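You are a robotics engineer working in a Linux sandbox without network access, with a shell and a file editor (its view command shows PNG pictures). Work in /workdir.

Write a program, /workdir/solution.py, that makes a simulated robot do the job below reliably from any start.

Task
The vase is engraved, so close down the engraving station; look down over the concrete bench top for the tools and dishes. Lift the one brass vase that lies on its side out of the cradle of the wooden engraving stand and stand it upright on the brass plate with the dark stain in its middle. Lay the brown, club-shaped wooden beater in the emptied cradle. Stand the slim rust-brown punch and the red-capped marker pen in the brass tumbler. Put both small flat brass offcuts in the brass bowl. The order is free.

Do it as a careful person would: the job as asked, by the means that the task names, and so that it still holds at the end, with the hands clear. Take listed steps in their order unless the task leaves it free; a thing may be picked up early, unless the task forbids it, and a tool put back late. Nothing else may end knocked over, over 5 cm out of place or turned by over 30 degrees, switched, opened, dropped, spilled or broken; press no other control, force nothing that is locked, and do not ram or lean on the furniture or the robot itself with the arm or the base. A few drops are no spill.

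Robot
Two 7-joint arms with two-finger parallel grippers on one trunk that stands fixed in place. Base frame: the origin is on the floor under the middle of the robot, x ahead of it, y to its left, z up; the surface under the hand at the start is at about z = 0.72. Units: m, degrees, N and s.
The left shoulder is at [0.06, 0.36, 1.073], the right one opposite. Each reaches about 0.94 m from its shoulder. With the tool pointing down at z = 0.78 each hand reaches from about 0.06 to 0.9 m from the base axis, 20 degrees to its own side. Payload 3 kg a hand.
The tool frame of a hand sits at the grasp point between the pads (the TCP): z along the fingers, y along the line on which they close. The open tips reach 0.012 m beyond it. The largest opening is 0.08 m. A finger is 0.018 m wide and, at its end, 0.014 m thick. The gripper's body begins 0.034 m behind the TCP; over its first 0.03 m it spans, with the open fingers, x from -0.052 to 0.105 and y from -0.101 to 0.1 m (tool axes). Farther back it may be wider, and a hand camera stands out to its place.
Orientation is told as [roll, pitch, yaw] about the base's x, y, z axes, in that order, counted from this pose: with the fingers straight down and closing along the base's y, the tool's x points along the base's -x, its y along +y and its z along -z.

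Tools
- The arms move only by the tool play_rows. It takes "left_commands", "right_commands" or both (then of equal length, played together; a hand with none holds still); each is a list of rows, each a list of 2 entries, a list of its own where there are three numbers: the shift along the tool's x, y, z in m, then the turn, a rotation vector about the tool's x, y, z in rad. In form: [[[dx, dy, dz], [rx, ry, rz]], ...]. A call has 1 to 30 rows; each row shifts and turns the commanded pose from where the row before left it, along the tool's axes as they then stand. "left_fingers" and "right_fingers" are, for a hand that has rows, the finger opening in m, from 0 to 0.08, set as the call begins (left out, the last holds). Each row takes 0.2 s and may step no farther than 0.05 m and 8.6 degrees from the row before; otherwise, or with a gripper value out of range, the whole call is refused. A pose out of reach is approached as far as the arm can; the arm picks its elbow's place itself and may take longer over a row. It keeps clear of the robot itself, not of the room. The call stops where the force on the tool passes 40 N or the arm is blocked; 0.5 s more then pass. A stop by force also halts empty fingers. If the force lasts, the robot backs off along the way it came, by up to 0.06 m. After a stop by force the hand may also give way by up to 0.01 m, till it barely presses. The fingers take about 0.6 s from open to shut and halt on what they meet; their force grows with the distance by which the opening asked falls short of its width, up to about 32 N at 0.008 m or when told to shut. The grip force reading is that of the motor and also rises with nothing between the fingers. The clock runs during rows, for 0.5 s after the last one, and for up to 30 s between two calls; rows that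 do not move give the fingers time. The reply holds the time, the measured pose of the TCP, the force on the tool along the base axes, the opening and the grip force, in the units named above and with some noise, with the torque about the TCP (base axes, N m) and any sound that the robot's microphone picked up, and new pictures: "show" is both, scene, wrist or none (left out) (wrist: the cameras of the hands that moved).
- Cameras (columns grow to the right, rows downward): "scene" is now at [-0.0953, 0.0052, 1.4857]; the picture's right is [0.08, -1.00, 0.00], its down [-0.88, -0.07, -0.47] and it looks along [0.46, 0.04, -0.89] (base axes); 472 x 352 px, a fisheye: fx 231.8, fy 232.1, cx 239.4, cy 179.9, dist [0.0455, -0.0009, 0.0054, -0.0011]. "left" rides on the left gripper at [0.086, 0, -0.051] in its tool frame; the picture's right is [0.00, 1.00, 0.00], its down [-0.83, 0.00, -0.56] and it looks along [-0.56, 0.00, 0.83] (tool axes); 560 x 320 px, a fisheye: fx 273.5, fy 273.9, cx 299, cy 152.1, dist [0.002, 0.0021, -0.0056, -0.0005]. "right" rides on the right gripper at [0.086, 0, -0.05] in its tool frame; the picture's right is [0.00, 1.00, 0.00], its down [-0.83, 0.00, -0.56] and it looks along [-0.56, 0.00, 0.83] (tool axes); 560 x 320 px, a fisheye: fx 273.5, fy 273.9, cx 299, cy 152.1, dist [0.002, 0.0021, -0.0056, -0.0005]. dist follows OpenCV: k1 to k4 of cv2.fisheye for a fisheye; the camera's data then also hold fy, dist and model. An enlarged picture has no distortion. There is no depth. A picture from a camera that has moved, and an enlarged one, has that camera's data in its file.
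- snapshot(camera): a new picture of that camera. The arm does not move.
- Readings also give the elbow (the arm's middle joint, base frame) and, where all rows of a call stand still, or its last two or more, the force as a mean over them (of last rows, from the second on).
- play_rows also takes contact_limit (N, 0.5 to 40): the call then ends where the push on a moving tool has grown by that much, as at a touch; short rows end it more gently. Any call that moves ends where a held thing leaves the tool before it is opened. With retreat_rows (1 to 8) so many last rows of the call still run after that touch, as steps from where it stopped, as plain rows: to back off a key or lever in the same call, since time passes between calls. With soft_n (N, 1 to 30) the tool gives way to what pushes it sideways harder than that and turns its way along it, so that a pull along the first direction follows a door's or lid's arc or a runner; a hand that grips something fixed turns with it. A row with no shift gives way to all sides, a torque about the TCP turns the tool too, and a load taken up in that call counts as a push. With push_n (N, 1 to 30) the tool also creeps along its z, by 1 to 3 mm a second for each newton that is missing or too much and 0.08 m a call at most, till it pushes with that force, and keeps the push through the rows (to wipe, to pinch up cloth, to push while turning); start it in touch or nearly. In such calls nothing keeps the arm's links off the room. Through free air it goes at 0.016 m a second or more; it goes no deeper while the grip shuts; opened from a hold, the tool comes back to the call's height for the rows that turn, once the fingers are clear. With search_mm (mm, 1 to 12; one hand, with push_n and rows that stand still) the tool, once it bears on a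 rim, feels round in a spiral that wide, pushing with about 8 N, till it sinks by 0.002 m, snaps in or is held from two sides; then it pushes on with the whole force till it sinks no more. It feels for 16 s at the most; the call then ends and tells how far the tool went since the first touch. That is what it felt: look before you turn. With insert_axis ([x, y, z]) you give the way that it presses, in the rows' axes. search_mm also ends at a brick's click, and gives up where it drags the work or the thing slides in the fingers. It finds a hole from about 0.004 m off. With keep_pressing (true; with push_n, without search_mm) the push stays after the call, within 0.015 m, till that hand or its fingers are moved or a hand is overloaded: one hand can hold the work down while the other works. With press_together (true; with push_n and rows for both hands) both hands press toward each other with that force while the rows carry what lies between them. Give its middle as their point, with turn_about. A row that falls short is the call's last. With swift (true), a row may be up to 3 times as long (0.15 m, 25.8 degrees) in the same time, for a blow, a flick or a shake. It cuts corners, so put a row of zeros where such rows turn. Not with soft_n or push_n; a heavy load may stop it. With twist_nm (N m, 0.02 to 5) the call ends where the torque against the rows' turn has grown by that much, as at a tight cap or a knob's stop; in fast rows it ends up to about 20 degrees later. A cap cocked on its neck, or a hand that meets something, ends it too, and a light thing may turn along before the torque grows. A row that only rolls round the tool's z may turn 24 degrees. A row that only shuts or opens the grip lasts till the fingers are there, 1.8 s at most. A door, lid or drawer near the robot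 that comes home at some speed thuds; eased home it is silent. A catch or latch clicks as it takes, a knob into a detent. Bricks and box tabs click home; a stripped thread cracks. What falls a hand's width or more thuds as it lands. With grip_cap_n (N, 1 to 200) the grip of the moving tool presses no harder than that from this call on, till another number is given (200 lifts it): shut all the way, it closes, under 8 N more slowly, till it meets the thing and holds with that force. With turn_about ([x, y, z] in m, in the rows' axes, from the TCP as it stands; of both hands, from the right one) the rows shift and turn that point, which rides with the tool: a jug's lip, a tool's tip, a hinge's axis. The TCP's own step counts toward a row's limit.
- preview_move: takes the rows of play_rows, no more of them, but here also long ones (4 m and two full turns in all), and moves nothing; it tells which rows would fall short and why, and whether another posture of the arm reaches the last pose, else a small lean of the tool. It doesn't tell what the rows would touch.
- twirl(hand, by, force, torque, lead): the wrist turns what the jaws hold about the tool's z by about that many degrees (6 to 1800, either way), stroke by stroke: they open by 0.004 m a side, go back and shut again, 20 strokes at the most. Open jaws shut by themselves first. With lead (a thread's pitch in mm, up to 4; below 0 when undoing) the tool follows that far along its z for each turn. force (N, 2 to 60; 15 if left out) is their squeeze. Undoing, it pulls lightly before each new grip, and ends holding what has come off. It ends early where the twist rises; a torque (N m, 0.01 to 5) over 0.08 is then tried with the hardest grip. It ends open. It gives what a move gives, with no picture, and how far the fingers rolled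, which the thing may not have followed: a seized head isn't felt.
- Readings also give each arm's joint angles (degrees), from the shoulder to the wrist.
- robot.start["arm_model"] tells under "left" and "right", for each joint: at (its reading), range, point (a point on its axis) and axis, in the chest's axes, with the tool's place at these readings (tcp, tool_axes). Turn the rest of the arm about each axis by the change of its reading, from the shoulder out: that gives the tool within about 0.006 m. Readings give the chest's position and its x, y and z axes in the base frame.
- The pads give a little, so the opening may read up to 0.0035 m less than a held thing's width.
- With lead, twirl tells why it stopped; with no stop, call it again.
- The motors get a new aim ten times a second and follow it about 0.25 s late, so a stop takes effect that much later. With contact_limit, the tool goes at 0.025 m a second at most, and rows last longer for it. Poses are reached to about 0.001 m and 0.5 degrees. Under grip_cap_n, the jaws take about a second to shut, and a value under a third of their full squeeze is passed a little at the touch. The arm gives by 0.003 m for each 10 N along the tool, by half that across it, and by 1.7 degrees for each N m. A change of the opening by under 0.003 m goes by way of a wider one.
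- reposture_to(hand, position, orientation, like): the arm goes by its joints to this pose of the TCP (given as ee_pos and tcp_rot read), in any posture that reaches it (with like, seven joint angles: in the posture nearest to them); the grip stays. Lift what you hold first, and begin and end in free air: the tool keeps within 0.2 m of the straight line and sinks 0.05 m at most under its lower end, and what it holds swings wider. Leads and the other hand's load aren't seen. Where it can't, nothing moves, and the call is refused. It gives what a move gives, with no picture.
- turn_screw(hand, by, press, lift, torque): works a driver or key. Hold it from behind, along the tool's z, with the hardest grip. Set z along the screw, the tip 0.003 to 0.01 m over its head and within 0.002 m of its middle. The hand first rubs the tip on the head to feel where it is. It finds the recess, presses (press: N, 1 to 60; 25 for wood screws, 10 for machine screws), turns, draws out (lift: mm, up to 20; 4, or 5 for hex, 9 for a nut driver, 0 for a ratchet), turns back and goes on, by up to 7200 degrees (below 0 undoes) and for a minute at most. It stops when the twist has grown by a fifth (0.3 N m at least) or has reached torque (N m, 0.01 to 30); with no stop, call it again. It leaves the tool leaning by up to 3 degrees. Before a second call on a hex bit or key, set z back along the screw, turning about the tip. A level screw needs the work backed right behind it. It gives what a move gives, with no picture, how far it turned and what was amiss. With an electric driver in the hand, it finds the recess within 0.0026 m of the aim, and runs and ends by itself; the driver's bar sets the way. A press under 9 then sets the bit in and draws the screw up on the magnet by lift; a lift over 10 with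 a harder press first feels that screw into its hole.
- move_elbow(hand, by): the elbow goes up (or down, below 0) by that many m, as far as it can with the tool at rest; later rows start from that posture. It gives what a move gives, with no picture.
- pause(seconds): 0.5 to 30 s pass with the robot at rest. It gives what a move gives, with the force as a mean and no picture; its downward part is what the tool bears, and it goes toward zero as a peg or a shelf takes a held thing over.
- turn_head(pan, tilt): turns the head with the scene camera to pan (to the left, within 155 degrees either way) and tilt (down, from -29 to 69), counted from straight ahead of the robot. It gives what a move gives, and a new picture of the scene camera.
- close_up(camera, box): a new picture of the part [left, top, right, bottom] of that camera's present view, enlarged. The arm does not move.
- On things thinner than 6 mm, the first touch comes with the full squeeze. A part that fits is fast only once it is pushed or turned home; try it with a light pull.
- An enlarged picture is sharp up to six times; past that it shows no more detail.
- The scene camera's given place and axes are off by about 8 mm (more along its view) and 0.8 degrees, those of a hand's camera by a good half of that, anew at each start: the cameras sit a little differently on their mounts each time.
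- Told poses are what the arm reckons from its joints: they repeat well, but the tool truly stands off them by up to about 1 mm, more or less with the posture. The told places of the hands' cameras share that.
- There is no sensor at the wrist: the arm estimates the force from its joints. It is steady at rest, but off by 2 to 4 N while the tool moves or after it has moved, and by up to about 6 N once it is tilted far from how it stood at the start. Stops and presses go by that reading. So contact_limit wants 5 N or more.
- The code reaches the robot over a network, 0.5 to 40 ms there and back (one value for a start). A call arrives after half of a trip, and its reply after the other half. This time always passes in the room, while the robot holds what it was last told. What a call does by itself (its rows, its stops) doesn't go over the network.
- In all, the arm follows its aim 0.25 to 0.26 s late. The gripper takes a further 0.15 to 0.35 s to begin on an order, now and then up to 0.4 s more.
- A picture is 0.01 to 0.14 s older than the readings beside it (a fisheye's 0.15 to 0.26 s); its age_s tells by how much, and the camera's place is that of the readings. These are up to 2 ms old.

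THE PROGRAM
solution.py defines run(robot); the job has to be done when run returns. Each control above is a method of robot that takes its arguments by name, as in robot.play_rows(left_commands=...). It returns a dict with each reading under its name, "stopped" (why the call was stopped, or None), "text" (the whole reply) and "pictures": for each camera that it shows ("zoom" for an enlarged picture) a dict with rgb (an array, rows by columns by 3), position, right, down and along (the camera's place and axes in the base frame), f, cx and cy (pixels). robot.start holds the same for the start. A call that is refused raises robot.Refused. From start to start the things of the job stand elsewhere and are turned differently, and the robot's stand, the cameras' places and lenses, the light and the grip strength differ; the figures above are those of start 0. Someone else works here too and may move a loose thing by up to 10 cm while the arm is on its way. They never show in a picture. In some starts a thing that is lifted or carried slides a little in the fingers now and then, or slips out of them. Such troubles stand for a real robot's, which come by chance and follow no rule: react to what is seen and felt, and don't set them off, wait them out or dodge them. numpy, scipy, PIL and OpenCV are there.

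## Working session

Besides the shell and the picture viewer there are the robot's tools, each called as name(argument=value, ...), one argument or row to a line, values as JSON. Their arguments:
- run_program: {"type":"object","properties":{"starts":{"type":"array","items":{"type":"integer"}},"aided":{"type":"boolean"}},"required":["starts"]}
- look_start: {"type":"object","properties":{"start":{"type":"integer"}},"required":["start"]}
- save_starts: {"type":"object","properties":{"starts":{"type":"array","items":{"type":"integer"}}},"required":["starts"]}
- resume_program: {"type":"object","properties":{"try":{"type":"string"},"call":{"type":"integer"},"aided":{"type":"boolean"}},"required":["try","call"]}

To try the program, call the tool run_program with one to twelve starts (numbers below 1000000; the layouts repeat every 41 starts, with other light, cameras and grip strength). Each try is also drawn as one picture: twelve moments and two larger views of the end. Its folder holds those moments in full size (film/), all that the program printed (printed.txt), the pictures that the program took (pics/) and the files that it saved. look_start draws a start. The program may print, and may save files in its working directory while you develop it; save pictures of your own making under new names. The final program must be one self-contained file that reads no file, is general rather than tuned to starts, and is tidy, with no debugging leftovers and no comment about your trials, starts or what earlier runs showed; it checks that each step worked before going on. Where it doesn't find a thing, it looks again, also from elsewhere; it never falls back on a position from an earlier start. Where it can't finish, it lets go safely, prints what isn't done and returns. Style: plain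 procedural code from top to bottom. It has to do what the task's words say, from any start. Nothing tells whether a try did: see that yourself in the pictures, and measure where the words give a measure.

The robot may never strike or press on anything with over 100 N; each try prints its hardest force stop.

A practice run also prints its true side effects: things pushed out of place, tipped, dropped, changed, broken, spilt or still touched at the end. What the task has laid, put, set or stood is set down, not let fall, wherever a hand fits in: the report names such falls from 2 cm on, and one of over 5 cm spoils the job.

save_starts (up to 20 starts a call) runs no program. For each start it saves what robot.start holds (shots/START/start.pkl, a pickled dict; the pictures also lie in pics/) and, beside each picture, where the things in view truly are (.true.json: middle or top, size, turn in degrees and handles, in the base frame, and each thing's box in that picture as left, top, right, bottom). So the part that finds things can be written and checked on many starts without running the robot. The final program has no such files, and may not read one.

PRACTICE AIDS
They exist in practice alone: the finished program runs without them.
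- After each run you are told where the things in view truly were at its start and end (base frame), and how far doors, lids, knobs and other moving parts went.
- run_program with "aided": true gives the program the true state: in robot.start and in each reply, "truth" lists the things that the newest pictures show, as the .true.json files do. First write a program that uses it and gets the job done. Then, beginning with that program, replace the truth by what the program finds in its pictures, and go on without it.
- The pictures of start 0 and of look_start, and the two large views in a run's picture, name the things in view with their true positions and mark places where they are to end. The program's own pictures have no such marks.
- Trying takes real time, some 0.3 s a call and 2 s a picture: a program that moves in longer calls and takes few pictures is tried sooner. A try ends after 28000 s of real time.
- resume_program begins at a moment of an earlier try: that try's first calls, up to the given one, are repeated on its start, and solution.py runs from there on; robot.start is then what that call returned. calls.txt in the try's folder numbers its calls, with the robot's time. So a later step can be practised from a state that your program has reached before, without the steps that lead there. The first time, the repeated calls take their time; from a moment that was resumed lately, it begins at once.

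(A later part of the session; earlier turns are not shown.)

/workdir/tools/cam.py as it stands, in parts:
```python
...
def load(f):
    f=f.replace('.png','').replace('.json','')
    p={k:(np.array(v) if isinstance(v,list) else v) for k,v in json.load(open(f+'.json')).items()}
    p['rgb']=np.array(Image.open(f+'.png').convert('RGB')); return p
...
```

run_program(
  starts=[0,6,12,27,40,19],
  aided=true,
)

```text
start 0: the program ran to its end; ended at 381 s after 269 calls; force stops 0; side effects: none; picture: runs/013_start0/film.png
truly, at the start (base frame, m): unfinished brass vase middle [0.827, 0.16, 1.067], turned -77.0 degrees; tarnished brass plate middle [0.475, -0.037, 0.73], turned 80.0 degrees; wooden beater middle [0.48, 0.34, 0.736], turned 0.0 degrees; stand cradle top [0.827, 0.16, 1.03], turned -77.0 degrees; marker pen middle [0.329, 0.256, 0.729], turned 152.0 degrees; brass tumbler middle [0.456, 0.202, 0.768], turned 91.0 degrees; engraving stand middle [0.832, 0.157, 0.889], turned -90.0 degrees; engraving punch middle [0.341, 0.107, 0.724], turned -91.0 degrees; brass offcut middle [0.329, -0.059, 0.724], turned 61.0 degrees; brass bowl middle [0.302, -0.323, 0.745], turned -10.0 degrees; brass offcut middle [0.477, -0.228, 0.724], turned 175.0 degrees; rail nut middle [0.784, 0.08, 1.019], turned to 0.0 degrees (shut 0.0, open 1440.0)
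truly, at the end (base frame, m): unfinished brass vase middle [0.474, -0.031, 0.875], turned 21.0 degrees; tarnished brass plate middle [0.475, -0.037, 0.73], turned 80.0 degrees; wooden beater middle [0.824, 0.159, 1.061], turned -167.0 degrees; stand cradle top [0.827, 0.16, 1.03], turned -77.0 degrees; marker pen middle [0.459, 0.223, 0.792], turned -98.0 degrees; brass tumbler middle [0.456, 0.202, 0.768], turned 91.0 degrees; engraving stand middle [0.832, 0.157, 0.889], turned -90.0 degrees; engraving punch middle [0.453, 0.183, 0.78], turned 76.0 degrees; brass offcut middle [0.3, -0.326, 0.738], turned 45.0 degrees; brass bowl middle [0.302, -0.323, 0.745], turned -10.0 degrees; brass offcut middle [0.304, -0.323, 0.731], turned -175.0 degrees; finished brass vase middle [0.487, 0.681, 0.878], turned -65.0 degrees
truly, parts that move: rail nut turns from 0 (shut) to 1440 (open) degrees: 0 at the start, 0 to 0 on the way, 0 at the end; washer slides from 0 (shut) to 6 (open) mm: -0 at the start, -0 to -0 on the way, 0 at the end; rail nut turns from 0 (shut) to 1440 (open) degrees: 0 at the start, 0 to 0 on the way, 0 at the end; rail nut turns from 0 (shut) to 1440 (open) degrees: 0 at the start, 0 to 0 on the way, 0 at the end
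33 hold long offcut left err [0.0, 0.0, 2.0] tilt 0 w 0.015
44 placed long offcut  d [2.0, -0.0, -1.0] tilt 3
65 hold short offcut left err [-0.0, -1.0, 2.0] tilt 11 w 0.015
76 placed short offcut  d [-2.0, -3.0, 5.0] tilt 6
103 hold punch left err [-1.0, -2.0, 0.0] tilt 90 w 0.008
116 placed punch spot d [-1.0, -1.0, -1.0] tilt 89
138 hold punch left err [0.0, -1.0, 0.0] tilt 13 w 0.009
153 placed punch  d [-1.0, -2.0, -0.0] tilt 15
185 hold pen left err [-1.0, 1.0, 0.0] tilt 2 w 0.016
200 placed pen spot d [1.0, -1.0, -1.0] tilt 0
225 hold pen left err [1.0, -0.0, -0.0] tilt 97 w 0.016
240 placed pen  d [0.0, 1.0, -1.0] tilt 98
276 hold vase left err [0.0, -2.0, -2.0] tilt 1 w 0.032
286 placed vase  d [-2.0, 6.0, -0.0] tilt 0
328 hold beater left err [-0.0, -1.0, -1.0] tilt 0 w 0.037
339 placed beater spot d [0.0, -2.0, 0.0] tilt 0
364 hold beater left err [-1.0, 0.0, -0.0] tilt 8 w 0.037
376 placed beater  d [-1.0, -1.0, -1.0] tilt 8
381 real 921.524 ['long offcut', 'short offcut', 'punch', 'pen', 'vase', 'beater']

start 6: the program ran to its end; ended at 362 s after 252 calls; force stops 0; side effects: none; picture: runs/013_start6/film.png
truly, at the start (base frame, m): unfinished brass vase middle [0.777, 0.21, 1.067], turned -77.0 degrees; tarnished brass plate middle [0.521, -0.041, 0.73], turned -2.0 degrees; wooden beater middle [0.43, 0.39, 0.736], turned 0.0 degrees; stand cradle top [0.777, 0.21, 1.03], turned -77.0 degrees; marker pen middle [0.351, 0.303, 0.729], turned -10.0 degrees; brass tumbler middle [0.407, 0.194, 0.768], turned -167.0 degrees; engraving stand middle [0.782, 0.207, 0.889], turned -90.0 degrees; engraving punch middle [0.291, 0.157, 0.724], turned -91.0 degrees; brass offcut middle [0.233, -0.091, 0.724], turned -102.0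 degrees; brass bowl middle [0.324, -0.303, 0.745], turned 173.0 degrees; brass offcut middle [0.359, -0.124, 0.724], turned -116.0 degrees; rail nut middle [0.734, 0.13, 1.019], turned to 0.0 degrees (shut 0.0, open 1440.0)
truly, at the end (base frame, m): unfinished brass vase middle [0.521, -0.036, 0.875], turned -180.0 degrees; tarnished brass plate middle [0.521, -0.041, 0.73], turned -2.0 degrees; wooden beater middle [0.776, 0.209, 1.061], turned -167.0 degrees; stand cradle top [0.777, 0.21, 1.03], turned -77.0 degrees; marker pen middle [0.409, 0.216, 0.792], turned -98.0 degrees; brass tumbler middle [0.407, 0.194, 0.768], turned -167.0 degrees; engraving stand middle [0.782, 0.207, 0.889], turned -90.0 degrees; engraving punch middle [0.406, 0.176, 0.78], turned 84.0 degrees; brass offcut middle [0.324, -0.304, 0.74], turned -109.0 degrees; brass bowl middle [0.324, -0.303, 0.745], turned 173.0 degrees; brass offcut middle [0.324, -0.304, 0.732], turned -112.0 degrees; finished brass vase middle [0.437, 0.731, 0.878], turned -65.0 degrees
truly, parts that move: rail nut turns from 0 (shut) to 1440 (open) degrees: 0 at the start, 0 to 0 on the way, 0 at the end; washer slides from 0 (shut) to 6 (open) mm: -0 at the start, -0 to -0 on the way, -0 at the end; rail nut turns from 0 (shut) to 1440 (open) degrees: 0 at the start, 0 to 0 on the way, 0 at the end; rail nut turns from 0 (shut) to 1440 (open) degrees: 0 at the start, 0 to 0 on the way, 0 at the end
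35 hold long offcut left err [-0.0, -0.0, 2.0] tilt 2 w 0.015
46 placed long offcut  d [1.0, -1.0, -1.0] tilt 2
66 hold short offcut left err [-0.0, 0.0, 2.0] tilt 13 w 0.015
77 placed short offcut  d [-1.0, -1.0, 7.0] tilt 2
107 hold punch left err [0.0, 0.0, -0.0] tilt 90 w 0.008
121 placed punch spot d [-1.0, 1.0, -0.0] tilt 89
147 hold punch left err [1.0, -1.0, -0.0] tilt 12 w 0.009
161 placed punch  d [-1.0, -1.0, -1.0] tilt 15
200 hold pen left err [-0.0, 2.0, -1.0] tilt 3 w 0.016
215 placed pen spot d [1.0, 1.0, -0.0] tilt 0
240 hold pen left err [1.0, 1.0, -0.0] tilt 97 w 0.016
255 placed pen  d [1.0, 2.0, -0.0] tilt 98
296 hold vase left err [-1.0, -0.0, 2.0] tilt 1 w 0.031
308 placed vase  d [0.0, 5.0, 0.0] tilt 0
344 hold beater left err [0.0, -1.0, -0.0] tilt 8 w 0.037
356 placed beater  d [-0.0, -1.0, -0.0] tilt 8
362 real 886.862 ['long offcut', 'short offcut', 'punch', 'pen', 'vase', 'beater']

start 12: the program ran to its end; ended at 357 s after 210 calls; force stops 0; side effects: vase work was dropped, not set down; unfinished brass vase was let fall 10 cm into its place; picture: runs/013_start12/film.png
truly, at the start (base frame, m): unfinished brass vase middle [0.827, 0.161, 1.067], turned -77.0 degrees; tarnished brass plate middle [0.52, -0.07, 0.73], turned -90.0 degrees; wooden beater middle [0.574, 0.389, 0.736], turned 177.0 degrees; stand cradle top [0.827, 0.16, 1.03], turned -77.0 degrees; marker pen middle [0.455, 0.275, 0.729], turned 162.0 degrees; brass tumbler middle [0.279, 0.107, 0.768], turned -83.0 degrees; engraving stand middle [0.832, 0.157, 0.889], turned -90.0 degrees; engraving punch middle [0.341, 0.108, 0.724], turned -91.0 degrees; brass offcut middle [0.294, -0.127, 0.724], turned 122.0 degrees; brass bowl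 middle [0.329, -0.279, 0.745], turned 100.0 degrees; brass offcut middle [0.471, -0.322, 0.724], turned 17.0 degrees; rail nut middle [0.784, 0.08, 1.019], turned to 0.0 degrees (shut 0.0, open 1440.0)
truly, at the end (base frame, m): unfinished brass vase middle [0.353, 0.106, 0.759], turned -29.0 degrees; tarnished brass plate middle [0.52, -0.07, 0.73], turned -90.0 degrees; wooden beater middle [0.574, 0.389, 0.736], turned 177.0 degrees; stand cradle top [0.827, 0.16, 1.03], turned -77.0 degrees; marker pen middle [0.296, 0.094, 0.792], turned -32.0 degrees; brass tumbler middle [0.279, 0.107, 0.768], turned -83.0 degrees; engraving stand middle [0.832, 0.157, 0.889], turned -90.0 degrees; engraving punch middle [0.263, 0.12, 0.78], turned -41.0 degrees; brass offcut middle [0.329, -0.28, 0.74], turned -173.0 degrees; brass bowl middle [0.329, -0.279, 0.745], turned 100.0 degrees; brass offcut middle [0.33, -0.279, 0.732], turned 24.0 degrees; finished brass vase middle [0.487, 0.681, 0.878], turned -65.0 degrees
truly, parts that move: rail nut turns from 0 (shut) to 1440 (open) degrees: 0 at the start, 0 to 0 on the way, 0 at the end; washer slides from 0 (shut) to 6 (open) mm: -0 at the start, -0 to -0 on the way, -0 at the end; rail nut turns from 0 (shut) to 1440 (open) degrees: 0 at the start, 0 to 0 on the way, 0 at the end; rail nut turns from 0 (shut) to 1440 (open) degrees: 0 at the start, 0 to 0 on the way, 0 at the end
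34 hold long offcut left err [-1.0, 0.0, 2.0] tilt 4 w 0.015
45 placed long offcut  d [1.0, -0.0, -1.0] tilt 1
66 hold short offcut left err [1.0, -0.0, 2.0] tilt 11 w 0.015
78 placed short offcut  d [-0.0, -1.0, 7.0] tilt 1
107 hold punch left err [-1.0, 0.0, 2.0] tilt 9 w 0.009
121 placed punch  d [-3.0, 2.0, -2.0] tilt 12
140 STOP stopped in row 6 (left hand): the held thing left the tool; the commanded pose is now the measured one
stopped in row 6 (left hand): the held thing left the tool; the commanded pose is now the measured one
182 hold pen right err [-1.0, 0.0, -1.0] tilt 97 w 0.019
198 placed pen  d [1.0, -1.0, 1.0] tilt 97
262 hold vase left err [-2.0, 0.0, 2.0] tilt 88 w 0.031
273 placed vase spot d [3.0, 4.0, -6.0] tilt 92
313 STOP stopped (left hand): the held thing left the tool; the commanded pose is now the measured one
the vase is not in the fingers
357 real 871.462 ['long offcut', 'short offcut', 'punch', 'pen']

start 27: the program ran to its end; ended at 1005 s after 647 calls; force stops 1, the hardest at 40 N; side effects: tumbler tipped; tumbler was pushed out of place; picture: runs/013_start27/film.png
truly, at the start (base frame, m): unfinished brass vase middle [0.777, 0.31, 1.067], turned -77.0 degrees; tarnished brass plate middle [0.532, 0.054, 0.73], turned 170.0 degrees; wooden beater middle [0.492, 0.335, 0.736], turned -81.0 degrees; stand cradle top [0.777, 0.31, 1.03], turned -77.0 degrees; marker pen middle [0.334, 0.435, 0.729], turned 6.0 degrees; brass tumbler middle [0.394, 0.35, 0.768], turned -94.0 degrees; engraving stand middle [0.782, 0.307, 0.889], turned -90.0 degrees; engraving punch middle [0.291, 0.257, 0.724], turned -91.0 degrees; brass offcut middle [0.227, 0.142, 0.724], turned -88.0 degrees; brass bowl middle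 [0.253, -0.062, 0.745], turned -119.0 degrees; brass offcut middle [0.297, -0.28, 0.724], turned 146.0 degrees; rail nut middle [0.734, 0.23, 1.019], turned to 0.0 degrees (shut 0.0, open 1440.0)
truly, at the end (base frame, m): unfinished brass vase middle [0.53, 0.082, 0.875], turned -167.0 degrees; tarnished brass plate middle [0.532, 0.054, 0.73], turned 170.0 degrees; wooden beater middle [0.414, 0.168, 0.736], turned 54.0 degrees; stand cradle top [0.777, 0.31, 1.03], turned -77.0 degrees; marker pen middle [0.372, 0.196, 0.733], turned 72.0 degrees; brass tumbler middle [0.397, 0.286, 0.751], turned -162.0 degrees; engraving stand middle [0.782, 0.307, 0.889], turned -90.0 degrees; engraving punch middle [0.403, 0.267, 0.728], turned 180.0 degrees; brass offcut middle [0.254, -0.062, 0.74], turned -87.0 degrees; brass bowl middle [0.253, -0.062, 0.745], turned -119.0 degrees; brass offcut middle [0.252, -0.062, 0.732], turned 166.0 degrees
truly, parts that move: rail nut turns from 0 (shut) to 1440 (open) degrees: 0 at the start, 0 to 0 on the way, 0 at the end; washer slides from 0 (shut) to 6 (open) mm: -0 at the start, -0 to -0 on the way, -0 at the end; rail nut turns from 0 (shut) to 1440 (open) degrees: 0 at the start, 0 to 0 on the way, 0 at the end; rail nut turns from 0 (shut) to 1440 (open) degrees: 0 at the start, 0 to 0 on the way, 0 at the end
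36 hold long offcut left err [0.0, -0.0, 3.0] tilt 4 w 0.015
47 placed long offcut  d [-2.0, 0.0, -1.0] tilt 2
67 hold short offcut left err [-1.0, -0.0, 1.0] tilt 13 w 0.015
78 placed short offcut  d [1.0, -0.0, 7.0] tilt 2
112 REFUSED it found no way there; nothing moved left [-13.0, 9.0, 14.0, 158.0, -137.0, -19.0, 48.0] [0.0, 5.0, 12.0, 156.0, -92.0, -1.0, -26.0] [0.291, 0.246, 0.835] [0.404, 0.185, 0.849]
124 hold punch left err [2.0, -0.0, 2.0] tilt 98 w 0.008
136 placed punch spot d [0.0, -1.0, -10.0] tilt 89
136 MOVED punch [0.294, 0.109, 0.734] [0.294, 0.108, 0.724]
166 hold punch left err [1.0, -0.0, -0.0] tilt 13 w 0.009
180 placed punch  d [0.0, -1.0, -1.0] tilt 15
229 STOP stopped in row 2 (left hand): the held thing left the tool; the commanded pose is now the measured one
stopped in row 2 (left hand): the held thing left the tool; the commanded pose is now the measured one
278 STOP stopped in row 3 (left hand): the force on the tool passed its limit at 40 N (the readings are from after the stop); the
291 hold pen left err [-1.0, 1.0, 2.0] tilt 36 w 0.016
306 placed pen spot d [1.0, 0.0, -3.0] tilt 36
332 hold pen left err [-0.0, 1.0, 1.0] tilt 96 w 0.016
346 placed pen  d [1.0, 1.0, -0.0] tilt 97
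389 hold vase left err [-9.0, 0.0, 9.0] tilt 6 w 0.029
400 placed vase  d [-3.0, 28.0, -0.0] tilt 0
476 MOVED tumbler [0.394, 0.35, 0.815] [0.397, 0.286, 0.815]
476 hold beater left err [-0.0, 0.0, 1.0] tilt 0 w 0.037
484 placed beater spot d [2.0, -10.0, -18.0] tilt 0
484 MOVED beater [0.412, 0.178, 0.754] [0.414, 0.168, 0.736]
the hand did not get down to the beater
the hand did not get down to the beater
the hand did not get down to the beater
the hand did not get down to the beater
the hand did not get down to the beater
the hand did not get down to the beater
the hand did not get down to the beater
the hand did not get down to the beater
the hand did not get down to the beater
the hand did not get down to the beater
the hand did not get down to the beater
the hand did not get down to the beater
the hand did not get down to the beater
the hand did not get down to the beater
the hand did not get down to the beater
the hand did not get down to the beater
1005 real 2006.234 ['long offcut', 'short offcut', 'punch', 'pen', 'vase']

start 40: the program ran to its end; ended at 362 s after 221 calls; force stops 0; side effects: none; picture: runs/013_start40/film.png
truly, at the start (base frame, m): unfinished brass vase middle [0.777, 0.411, 1.067], turned -77.0 degrees; tarnished brass plate middle [0.474, 0.099, 0.73], turned 9.0 degrees; wooden beater middle [0.352, 0.551, 0.736], turned 175.0 degrees; stand cradle top [0.777, 0.41, 1.03], turned -77.0 degrees; marker pen middle [0.395, 0.32, 0.729], turned 156.0 degrees; brass tumbler middle [0.422, 0.443, 0.768], turned -43.0 degrees; engraving stand middle [0.782, 0.407, 0.889], turned -90.0 degrees; engraving punch middle [0.291, 0.358, 0.724], turned -91.0 degrees; brass offcut middle [0.221, 0.136, 0.724],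 turned -161.0 degrees; brass bowl middle [0.243, -0.114, 0.745], turned -169.0 degrees; brass offcut middle [0.345, -0.131, 0.724], turned 86.0 degrees; rail nut middle [0.734, 0.33, 1.019], turned to 0.0 degrees (shut 0.0, open 1440.0)
truly, at the end (base frame, m): unfinished brass vase middle [0.478, 0.102, 0.875], turned -61.0 degrees; tarnished brass plate middle [0.474, 0.099, 0.73], turned 9.0 degrees; wooden beater middle [0.777, 0.41, 1.06], turned -167.0 degrees; stand cradle top [0.777, 0.41, 1.03], turned -77.0 degrees; marker pen middle [0.421, 0.426, 0.791], turned 83.0 degrees; brass tumbler middle [0.422, 0.443, 0.768], turned -43.0 degrees; engraving stand middle [0.782, 0.407, 0.889], turned -90.0 degrees; brass offcut middle [0.244, -0.114, 0.74], turned -155.0 degrees; brass bowl middle [0.243, -0.114, 0.745], turned -169.0 degrees; brass offcut middle [0.243, -0.113, 0.732], turned 86.0 degrees
truly, parts that move: rail nut turns from 0 (shut) to 1440 (open) degrees: 0 at the start, 0 to 0 on the way, 0 at the end; rail nut turns from 0 (shut) to 1440 (open) degrees: 0 at the start, 0 to 0 on the way, 0 at the end; washer slides from 0 (shut) to 6 (open) mm: -0 at the start, -0 to -0 on the way, 0 at the end; rail nut turns from 0 (shut) to 1440 (open) degrees: 0 at the start, 0 to 0 on the way, 0 at the end
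34 hold long offcut left err [-3.0, -0.0, 3.0] tilt 20 w 0.015
45 placed long offcut  d [-1.0, 2.0, -1.0] tilt 1
68 hold short offcut left err [-2.0, 0.0, 2.0] tilt 14 w 0.015
80 placed short offcut  d [1.0, 1.0, 7.0] tilt 1
133 hold pen left err [-1.0, 1.0, -1.0] tilt 77 w 0.016
148 placed pen  d [1.0, 0.0, 0.0] tilt 76
191 hold punch right err [-1.0, 1.0, 0.0] tilt 90 w 0.008
205 placed punch spot d [1.0, 1.0, -0.0] tilt 89
256 hold vase left err [1.0, -1.0, -3.0] tilt 1 w 0.031
268 placed vase  d [4.0, 3.0, 0.0] tilt 0
302 hold punch left err [0.0, -1.0, -1.0] tilt 7 w 0.009
316 placed punch  d [0.0, 5.0, 0.0] tilt 10
346 hold beater left err [1.0, -1.0, 1.0] tilt 8 w 0.037
357 placed beater  d [1.0, 0.0, -2.0] tilt 8
362 real 863.779 ['long offcut', 'short offcut', 'pen', 'vase', 'punch', 'beater']

start 19: the program ran to its end; ended at 197 s after 128 calls; force stops 0; side effects: none; picture: runs/013_start19/film.png
truly, at the start (base frame, m): unfinished brass vase middle [0.827, 0.16, 1.067], turned -77.0 degrees; tarnished brass plate middle [0.52, -0.07, 0.73], turned -90.0 degrees; wooden beater middle [0.531, 0.36, 0.736], turned 172.0 degrees; stand cradle top [0.827, 0.16, 1.03], turned -77.0 degrees; marker pen middle [0.435, 0.11, 0.729], turned 136.0 degrees; brass tumbler middle [0.427, 0.254, 0.768], turned 46.0 degrees; engraving stand middle [0.832, 0.157, 0.889], turned -90.0 degrees; engraving punch middle [0.341, 0.107, 0.724], turned -91.0 degrees; brass offcut middle [0.273, -0.095, 0.724], turned -51.0 degrees; brass bowl middle [0.394, -0.273, 0.745], turned -68.0 degrees; brass offcut middle [0.398, -0.423, 0.724], turned 178.0 degrees; rail nut middle [0.784, 0.08, 1.019], turned to 0.0 degrees (shut 0.0, open 1440.0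)
truly, at the end (base frame, m): unfinished brass vase middle [0.827, 0.16, 1.067], turned -77.0 degrees; tarnished brass plate middle [0.52, -0.07, 0.73], turned -90.0 degrees; wooden beater middle [0.531, 0.36, 0.736], turned 172.0 degrees; stand cradle top [0.827, 0.16, 1.03], turned -77.0 degrees; marker pen middle [0.432, 0.233, 0.792], turned 96.0 degrees; brass tumbler middle [0.427, 0.254, 0.768], turned 47.0 degrees; engraving stand middle [0.832, 0.157, 0.889], turned -90.0 degrees; engraving punch middle [0.421, 0.272, 0.78], turned -75.0 degrees; brass offcut middle [0.395, -0.274, 0.74], turned -169.0 degrees; brass bowl middle [0.394, -0.273, 0.745], turned -68.0 degrees; brass offcut middle [0.395, -0.273, 0.732], turned -173.0 degrees; finished brass vase middle [0.487, 0.681, 0.878], turned -65.0 degrees
truly, parts that move: rail nut turns from 0 (shut) to 1440 (open) degrees: 0 at the start, 0 to 0 on the way, 0 at the end
31 hold long offcut right err [3.0, 1.0, 4.0] tilt 20 w 0.015
42 placed long offcut  d [-0.0, 0.0, -1.0] tilt 2
64 hold short offcut right err [-2.0, 1.0, 1.0] tilt 13 w 0.015
76 placed short offcut  d [1.0, -1.0, 7.0] tilt 2
101 hold punch right err [0.0, 1.0, -0.0] tilt 13 w 0.009
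115 placed punch  d [-1.0, 1.0, -0.0] tilt 15
144 hold pen right err [0.0, -1.0, 1.0] tilt 97 w 0.016
159 placed pen  d [-1.0, -2.0, -0.0] tilt 99
197 real 481.004 ['long offcut', 'short offcut', 'punch', 'pen']
```

```bash
cd /workdir; cat > tools/calls.py <<'E'
import pickle,sys,numpy as np
st,L=pickle.load(open(sys.argv[1]+'/log.pkl','rb')); t0,t1=float(sys.argv[2]),float(sys.argv[3]); t=0; hand='left'
for i,e in enumerate(L):
    if e[0]=='mark':
        if t0<=t<=t1 and e[1][0]!='end': print(i,'--',e[1][:2])
        continue
    a,r=e[1],e[2]; t=r.get('t',t)
    hand=a.get('hand') or ('left' if 'left_commands' in a else 'right' if 'right_commands' in a else hand)
    if not t0<=t<=t1: continue
    if 'camera' in a:
        for n in sys.argv[4:]:
            if n in e[3]: print(i,'   ',a['camera'],n,e[3][n]['centre'],e[3][n]['yaw'],e[3][n]['tilt'])
        continue
    if 'seconds' in a: continue
    k='hop' if 'like' in a else 'rows%d'%len(a.get(hand+'_commands',[]))
    print(i,'%.1f'%t,hand[0],k,np.round(r[hand+'_ee_pos'],3).tolist(),np.round(r[hand+'_tcp_rot']).astype(int).tolist(),'F',np.round(r[hand+'_force']).astype(int).tolist(),'w',r[hand+'_width'],r[hand+'_grip_force'],(r['stopped'] or '')[8:60])
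E
python3 tools/calls.py runs/013_start12 128 146 pen; echo; python3 tools/calls.py runs/013_start12 225 330 vase; echo; python3 tools/calls.py runs/013_start27 218 308 pen tumbler
```

```text
120     scene pen [0.455, 0.275, 0.729] 162.0 0
121     left pen [0.455, 0.275, 0.729] 162.0 0
122     right pen [0.455, 0.275, 0.729] 162.0 0
124 130.1 l rows2 [0.406, 0.29, 0.816] [0, 20, 162] F [1, 0, 0] w 0.0401 0.1 
125 133.5 l rows5 [0.406, 0.29, 0.744] [0, 20, 162] F [1, 0, 0] w 0.0401 0.1 
126 134.7 l rows3 [0.406, 0.292, 0.736] [0, 20, 162] F [-2, -1, 1] w 0.0401 0.0 
127 136.8 l rows6 [0.406, 0.292, 0.736] [0, 20, 162] F [-1, -1, 0] w 0.0191 27.1 
128 137.9 l rows3 [0.406, 0.291, 0.75] [0, 20, 162] F [2, 0, -1] w 0.0191 27.2 
129 139.7 l rows6 [0.406, 0.29, 0.823] [0, 20, 162] F [0, -3, 2] w 0.0 20.0 in row 6 (left hand): the held thing left the tool; 
130 141.8 l rows5 [0.406, 0.29, 0.823] [0, 20, 162] F [1, 1, 2] w 0.0399 0.0 
131 144.3 l rows4 [0.39, 0.296, 0.87] [0, 20, 162] F [0, 1, 1] w 0.0399 0.1 

179 229.5 r hop [0.481, -0.31, 1.119] [13, -34, 112] F [1, 2, 1] w 0.0294 0.1 
180 231.2 r hop [0.33, -0.62, 1.251] [0, -3, 72] F [2, 3, 2] w 0.0294 0.1 
181 232.5 l rows1 [0.329, 0.62, 1.25] [0, -3, -72] F [1, 0, 0] w 0.0601 0.1 
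182 235.3 l hop [0.611, 0.453, 1.267] [-10, 33, -118] F [2, -2, 1] w 0.0601 0.0 
183 237.3 l hop [0.785, 0.152, 1.151] [0, 28, -167] F [1, 0, 0] w 0.0601 0.2 
184 -- ('around', 'vase')
186     scene vase [0.827, 0.161, 1.067] -77.0 91
187     left vase [0.827, 0.161, 1.067] -77.0 91
188     right vase [0.827, 0.161, 1.067] -77.0 91
190 239.4 l rows2 [0.786, 0.151, 1.135] [0, 28, -167] F [0, -2, 1] w 0.0601 0.1 
191 242.9 l rows4 [0.787, 0.152, 1.079] [0, 28, -167] F [1, 0, 1] w 0.0601 0.1 
192 244.1 l rows3 [0.785, 0.15, 1.071] [0, 28, -167] F [2, 0, 0] w 0.0601 0.1 
193 246.4 l rows6 [0.785, 0.15, 1.071] [0, 28, -167] F [-1, 0, 1] w 0.0334 26.7 
194 248.2 l rows4 [0.787, 0.152, 1.084] [0, 27, -167] F [3, 2, -5] w 0.0315 27.2 
195 249.9 l rows5 [0.784, 0.151, 1.153] [0, 29, -167] F [2, -1, -3] w 0.0315 27.5 
196 256.3 l hop [0.788, 0.444, 1.004] [0, 34, -161] F [1, 0, -7] w 0.0313 26.6 
197 258.0 l hop [0.631, 0.43, 0.881] [0, 35, -173] F [0, -1, -5] w 0.0313 26.4 
198 259.4 l hop [0.538, 0.422, 0.878] [0, 34, 172] F [1, 0, -6] w 0.0313 26.1 
199 261.1 l hop [0.396, 0.305, 0.816] [0, 32, 131] F [0, 0, -7] w 0.0313 26.0 
200 -- ('goal', 'vase')
202     scene vase [0.428, 0.269, 0.807] -138.0 88
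203     left vase [0.428, 0.269, 0.807] -138.0 88
204     right vase [0.428, 0.269, 0.807] -138.0 88
206 263.4 l rows1 [0.396, 0.304, 0.816] [0, 31, 132] F [2, 1, -6] w 0.0313 26.8 
207 265.4 l rows3 [0.396, 0.305, 0.778] [0, 32, 132] F [2, -1, -3] w 0.0313 26.0 
208 267.8 l rows23 [0.397, 0.306, 0.77] [0, 32, 132] F [0, 2, 0] w 0.0313 26.0 in row 9 (left hand): the force on the tool changed 
209 269.7 l rows5 [0.397, 0.304, 0.77] [0, 32, 132] F [1, -1, 1] w 0.0573 0.3 
210 271.9 l rows8 [0.372, 0.332, 0.83] [0, 32, 132] F [-1, -1, 1] w 0.0573 0.1 
211 -- ('after', 'vase')
213     scene vase [0.432, 0.273, 0.759] -141.0 92
214     left vase [0.432, 0.273, 0.759] -141.0 92
215     right vase [0.432, 0.273, 0.759] -141.0 92
217 286.4 l rows1 [0.372, 0.332, 0.83] [0, 32, 132] F [0, 0, 2] w 0.0603 0.1 
218 287.8 l hop [0.406, 0.306, 0.843] [0, 28, 129] F [-1, 0, -1] w 0.0603 0.1 
219 -- ('around', 'vase')
221     scene vase [0.432, 0.273, 0.759] -141.0 92
222     left vase [0.432, 0.273, 0.759] -141.0 92
223     right vase [0.432, 0.273, 0.759] -141.0 92
225 289.9 l rows2 [0.405, 0.305, 0.827] [0, 28, 129] F [-1, 2, 2] w 0.0603 0.2 
226 292.7 l rows4 [0.406, 0.306, 0.771] [0, 28, 129] F [2, 0, -1] w 0.0603 0.0 
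227 293.8 l rows3 [0.406, 0.306, 0.763] [0, 28, 129] F [-1, 0, 1] w 0.0603 0.1 
228 296.1 l rows6 [0.406, 0.306, 0.763] [0, 28, 129] F [-2, 0, 1] w 0.0334 26.4 
229 297.2 l rows3 [0.405, 0.304, 0.777] [0, 28, 129] F [1, 1, -2] w 0.0317 22.5 
230 298.8 l rows5 [0.405, 0.307, 0.844] [0, 27, 129] F [0, 2, -6] w 0.0315 21.9 
231 309.3 l hop [0.424, 0.145, 0.866] [0, 21, 163] F [1, -1, -5] w 0.0315 21.4 
232 310.6 l hop [0.338, 0.08, 0.912] [0, 10, 179] F [-1, 0, -5] w 0.0315 21.8 
233 313.2 l hop [0.383, 0.122, 0.893] [0, 17, -119] F [0, -1, -1] w 0.0 18.3 (left hand): the held thing left the tool; the comma
234 315.3 l rows5 [0.383, 0.121, 0.893] [0, 17, -119] F [0, -1, 0] w 0.0594 0.1 
235 317.9 l rows4 [0.376, 0.109, 0.941] [0, 17, -119] F [0, 0, 1] w 0.0594 0.1 
236 318.8 l rows1 [0.375, 0.108, 0.951] [0, 17, -119] F [2, 2, 0] w 0.0594 0.0 
237 320.8 l hop [0.425, 0.303, 0.879] [-35, 37, -123] F [1, 0, 1] w 0.0594 0.1 
238 323.4 l hop [0.42, 0.535, 1.168] [-14, 30, -77] F [1, 0, 0] w 0.0594 0.1 
239 325.0 l hop [0.33, 0.621, 1.25] [0, -3, -72] F [0, 0, 0] w 0.0594 0.0 
240 -- ('again',)
242     scene vase [0.353, 0.106, 0.759] -29.0 92
243     left vase [0.353, 0.106, 0.759] -29.0 92
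244     right vase [0.353, 0.106, 0.759] -29.0 92
246 -- ('again',)

159     scene pen [0.334, 0.435, 0.729] 6.0 0
159     scene tumbler [0.394, 0.35, 0.768] -94.0 0
160     left pen [0.334, 0.435, 0.729] 6.0 0
160     left tumbler [0.394, 0.35, 0.768] -94.0 0
161     right pen [0.334, 0.435, 0.729] 6.0 0
161     right tumbler [0.394, 0.35, 0.768] -94.0 0
163 220.0 l rows2 [0.283, 0.43, 0.814] [0, 10, -174] F [0, 1, 0] w 0.04 0.0 
164 223.4 l rows5 [0.283, 0.429, 0.743] [0, 10, -174] F [1, -2, 1] w 0.04 0.1 
165 224.5 l rows3 [0.283, 0.43, 0.734] [0, 10, -174] F [2, 0, 0] w 0.04 0.0 
166 226.8 l rows6 [0.283, 0.43, 0.734] [0, 10, -174] F [2, 0, -1] w 0.0156 45.5 
167 228.2 l rows4 [0.282, 0.43, 0.75] [0, 10, -174] F [3, -1, 2] w 0.0 34.5 
168 228.9 l rows6 [0.282, 0.429, 0.752] [0, 10, -174] F [3, 0, -2] w 0.0 34.7 in row 2 (left hand): the held thing left the tool; 
169 231.1 l rows5 [0.282, 0.43, 0.75] [0, 10, -174] F [3, 1, -1] w 0.04 0.1 
170 233.6 l rows4 [0.274, 0.429, 0.8] [0, 10, -174] F [1, 0, 0] w 0.04 0.0 
171 238.0 l rows7 [0.274, 0.429, 0.898] [0, 9, -174] F [1, 0, -1] w 0.04 0.1 
172 239.9 l hop [0.474, 0.589, 1.097] [-17, 58, -148] F [1, -4, -1] w 0.04 0.1 
173 241.6 l hop [0.404, 0.688, 1.265] [22, 49, -70] F [2, -2, 1] w 0.04 0.1 
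174 243.3 l hop [0.331, 0.62, 1.248] [0, -3, -72] F [2, 1, -1] w 0.04 0.1 
175 -- ('again',)
177     scene pen [0.333, 0.429, 0.728] 6.0 36
177     scene tumbler [0.394, 0.35, 0.768] -94.0 0
178     left pen [0.333, 0.429, 0.728] 6.0 36
178     left tumbler [0.394, 0.35, 0.768] -94.0 0
179     right pen [0.333, 0.429, 0.728] 6.0 36
179     right tumbler [0.394, 0.35, 0.768] -94.0 0
181 263.9 l rows1 [0.331, 0.62, 1.248] [0, -3, -72] F [2, 1, 0] w 0.04 0.1 
182 266.0 l hop [0.495, 0.507, 1.166] [-20, -35, -18] F [1, -2, -1] w 0.04 0.1 
183 268.3 l hop [0.538, 0.5, 0.997] [-49, 17, 86] F [3, -1, -1] w 0.04 0.1 
184 270.0 l hop [0.407, 0.458, 0.867] [-9, 28, 161] F [2, -1, 0] w 0.04 0.1 
185 271.1 l hop [0.331, 0.429, 0.835] [0, 18, -174] F [4, -1, 1] w 0.04 0.1 
186 -- ('around', 'pen')
188     scene pen [0.333, 0.429, 0.728] 6.0 36
188     scene tumbler [0.394, 0.35, 0.768] -94.0 0
189     left pen [0.333, 0.429, 0.728] 6.0 36
189     left tumbler [0.394, 0.35, 0.768] -94.0 0
190     right pen [0.333, 0.429, 0.728] 6.0 36
190     right tumbler [0.394, 0.35, 0.768] -94.0 0
192 273.3 l rows2 [0.332, 0.429, 0.814] [0, 19, -174] F [2, -1, 1] w 0.04 0.1 
193 276.7 l rows5 [0.333, 0.429, 0.743] [0, 18, -174] F [2, 0, 2] w 0.04 0.1 
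194 278.0 l rows3 [0.332, 0.429, 0.735] [0, 18, -174] F [1, -1, -2] w 0.04 0.0 in row 3 (left hand): the force on the tool passed i
195 280.2 l rows6 [0.332, 0.429, 0.735] [0, 18, -174] F [0, -2, -2] w 0.0154 45.5 
196 281.3 l rows3 [0.331, 0.429, 0.749] [0, 18, -174] F [3, -1, -2] w 0.0154 44.9 
197 283.0 l rows6 [0.332, 0.429, 0.834] [0, 19, -174] F [1, -1, -2] w 0.0156 45.1 
198 286.1 l hop [0.445, 0.348, 0.851] [-15, 25, 112] F [1, 2, -2] w 0.0156 44.9 
199 288.8 l hop [0.372, 0.177, 0.886] [-13, 14, -1] F [3, 3, -1] w 0.0156 45.1 
200 290.2 l hop [0.307, 0.168, 0.877] [0, 19, -46] F [3, 2, -1] w 0.0156 45.0 
201 -- ('goal', 'pen')
203     scene pen [0.307, 0.169, 0.868] 135.0 36
203     scene tumbler [0.394, 0.35, 0.768] -94.0 0
204     left pen [0.307, 0.169, 0.868] 135.0 36
204     left tumbler [0.394, 0.35, 0.768] -94.0 0
205     right pen [0.307, 0.169, 0.868] 135.0 36
205     right tumbler [0.394, 0.35, 0.768] -94.0 0
207 292.2 l rows1 [0.307, 0.168, 0.876] [0, 19, -46] F [3, 1, 0] w 0.0156 44.6 
208 297.9 l rows9 [0.307, 0.168, 0.748] [0, 19, -46] F [2, 2, 1] w 0.0156 44.7 
209 300.9 l rows23 [0.308, 0.168, 0.738] [0, 19, -46] F [1, 2, 0] w 0.0156 45.2 in row 12 (left hand): the force on the tool changed
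210 302.8 l rows5 [0.307, 0.168, 0.738] [0, 19, -45] F [2, 2, 1] w 0.0285 0.1 
211 304.7 l rows7 [0.323, 0.152, 0.804] [0, 19, -46] F [2, 0, 0] w 0.0285 0.0 
212 -- ('after', 'pen')
214     scene pen [0.308, 0.169, 0.728] 135.0 36
214     scene tumbler [0.394, 0.35, 0.768] -94.0 0
215     left pen [0.308, 0.169, 0.728] 135.0 36
215     left tumbler [0.394, 0.35, 0.768] -94.0 0
216     right pen [0.308, 0.169, 0.728] 135.0 36
216     right tumbler [0.394, 0.35, 0.768] -94.0 0
```

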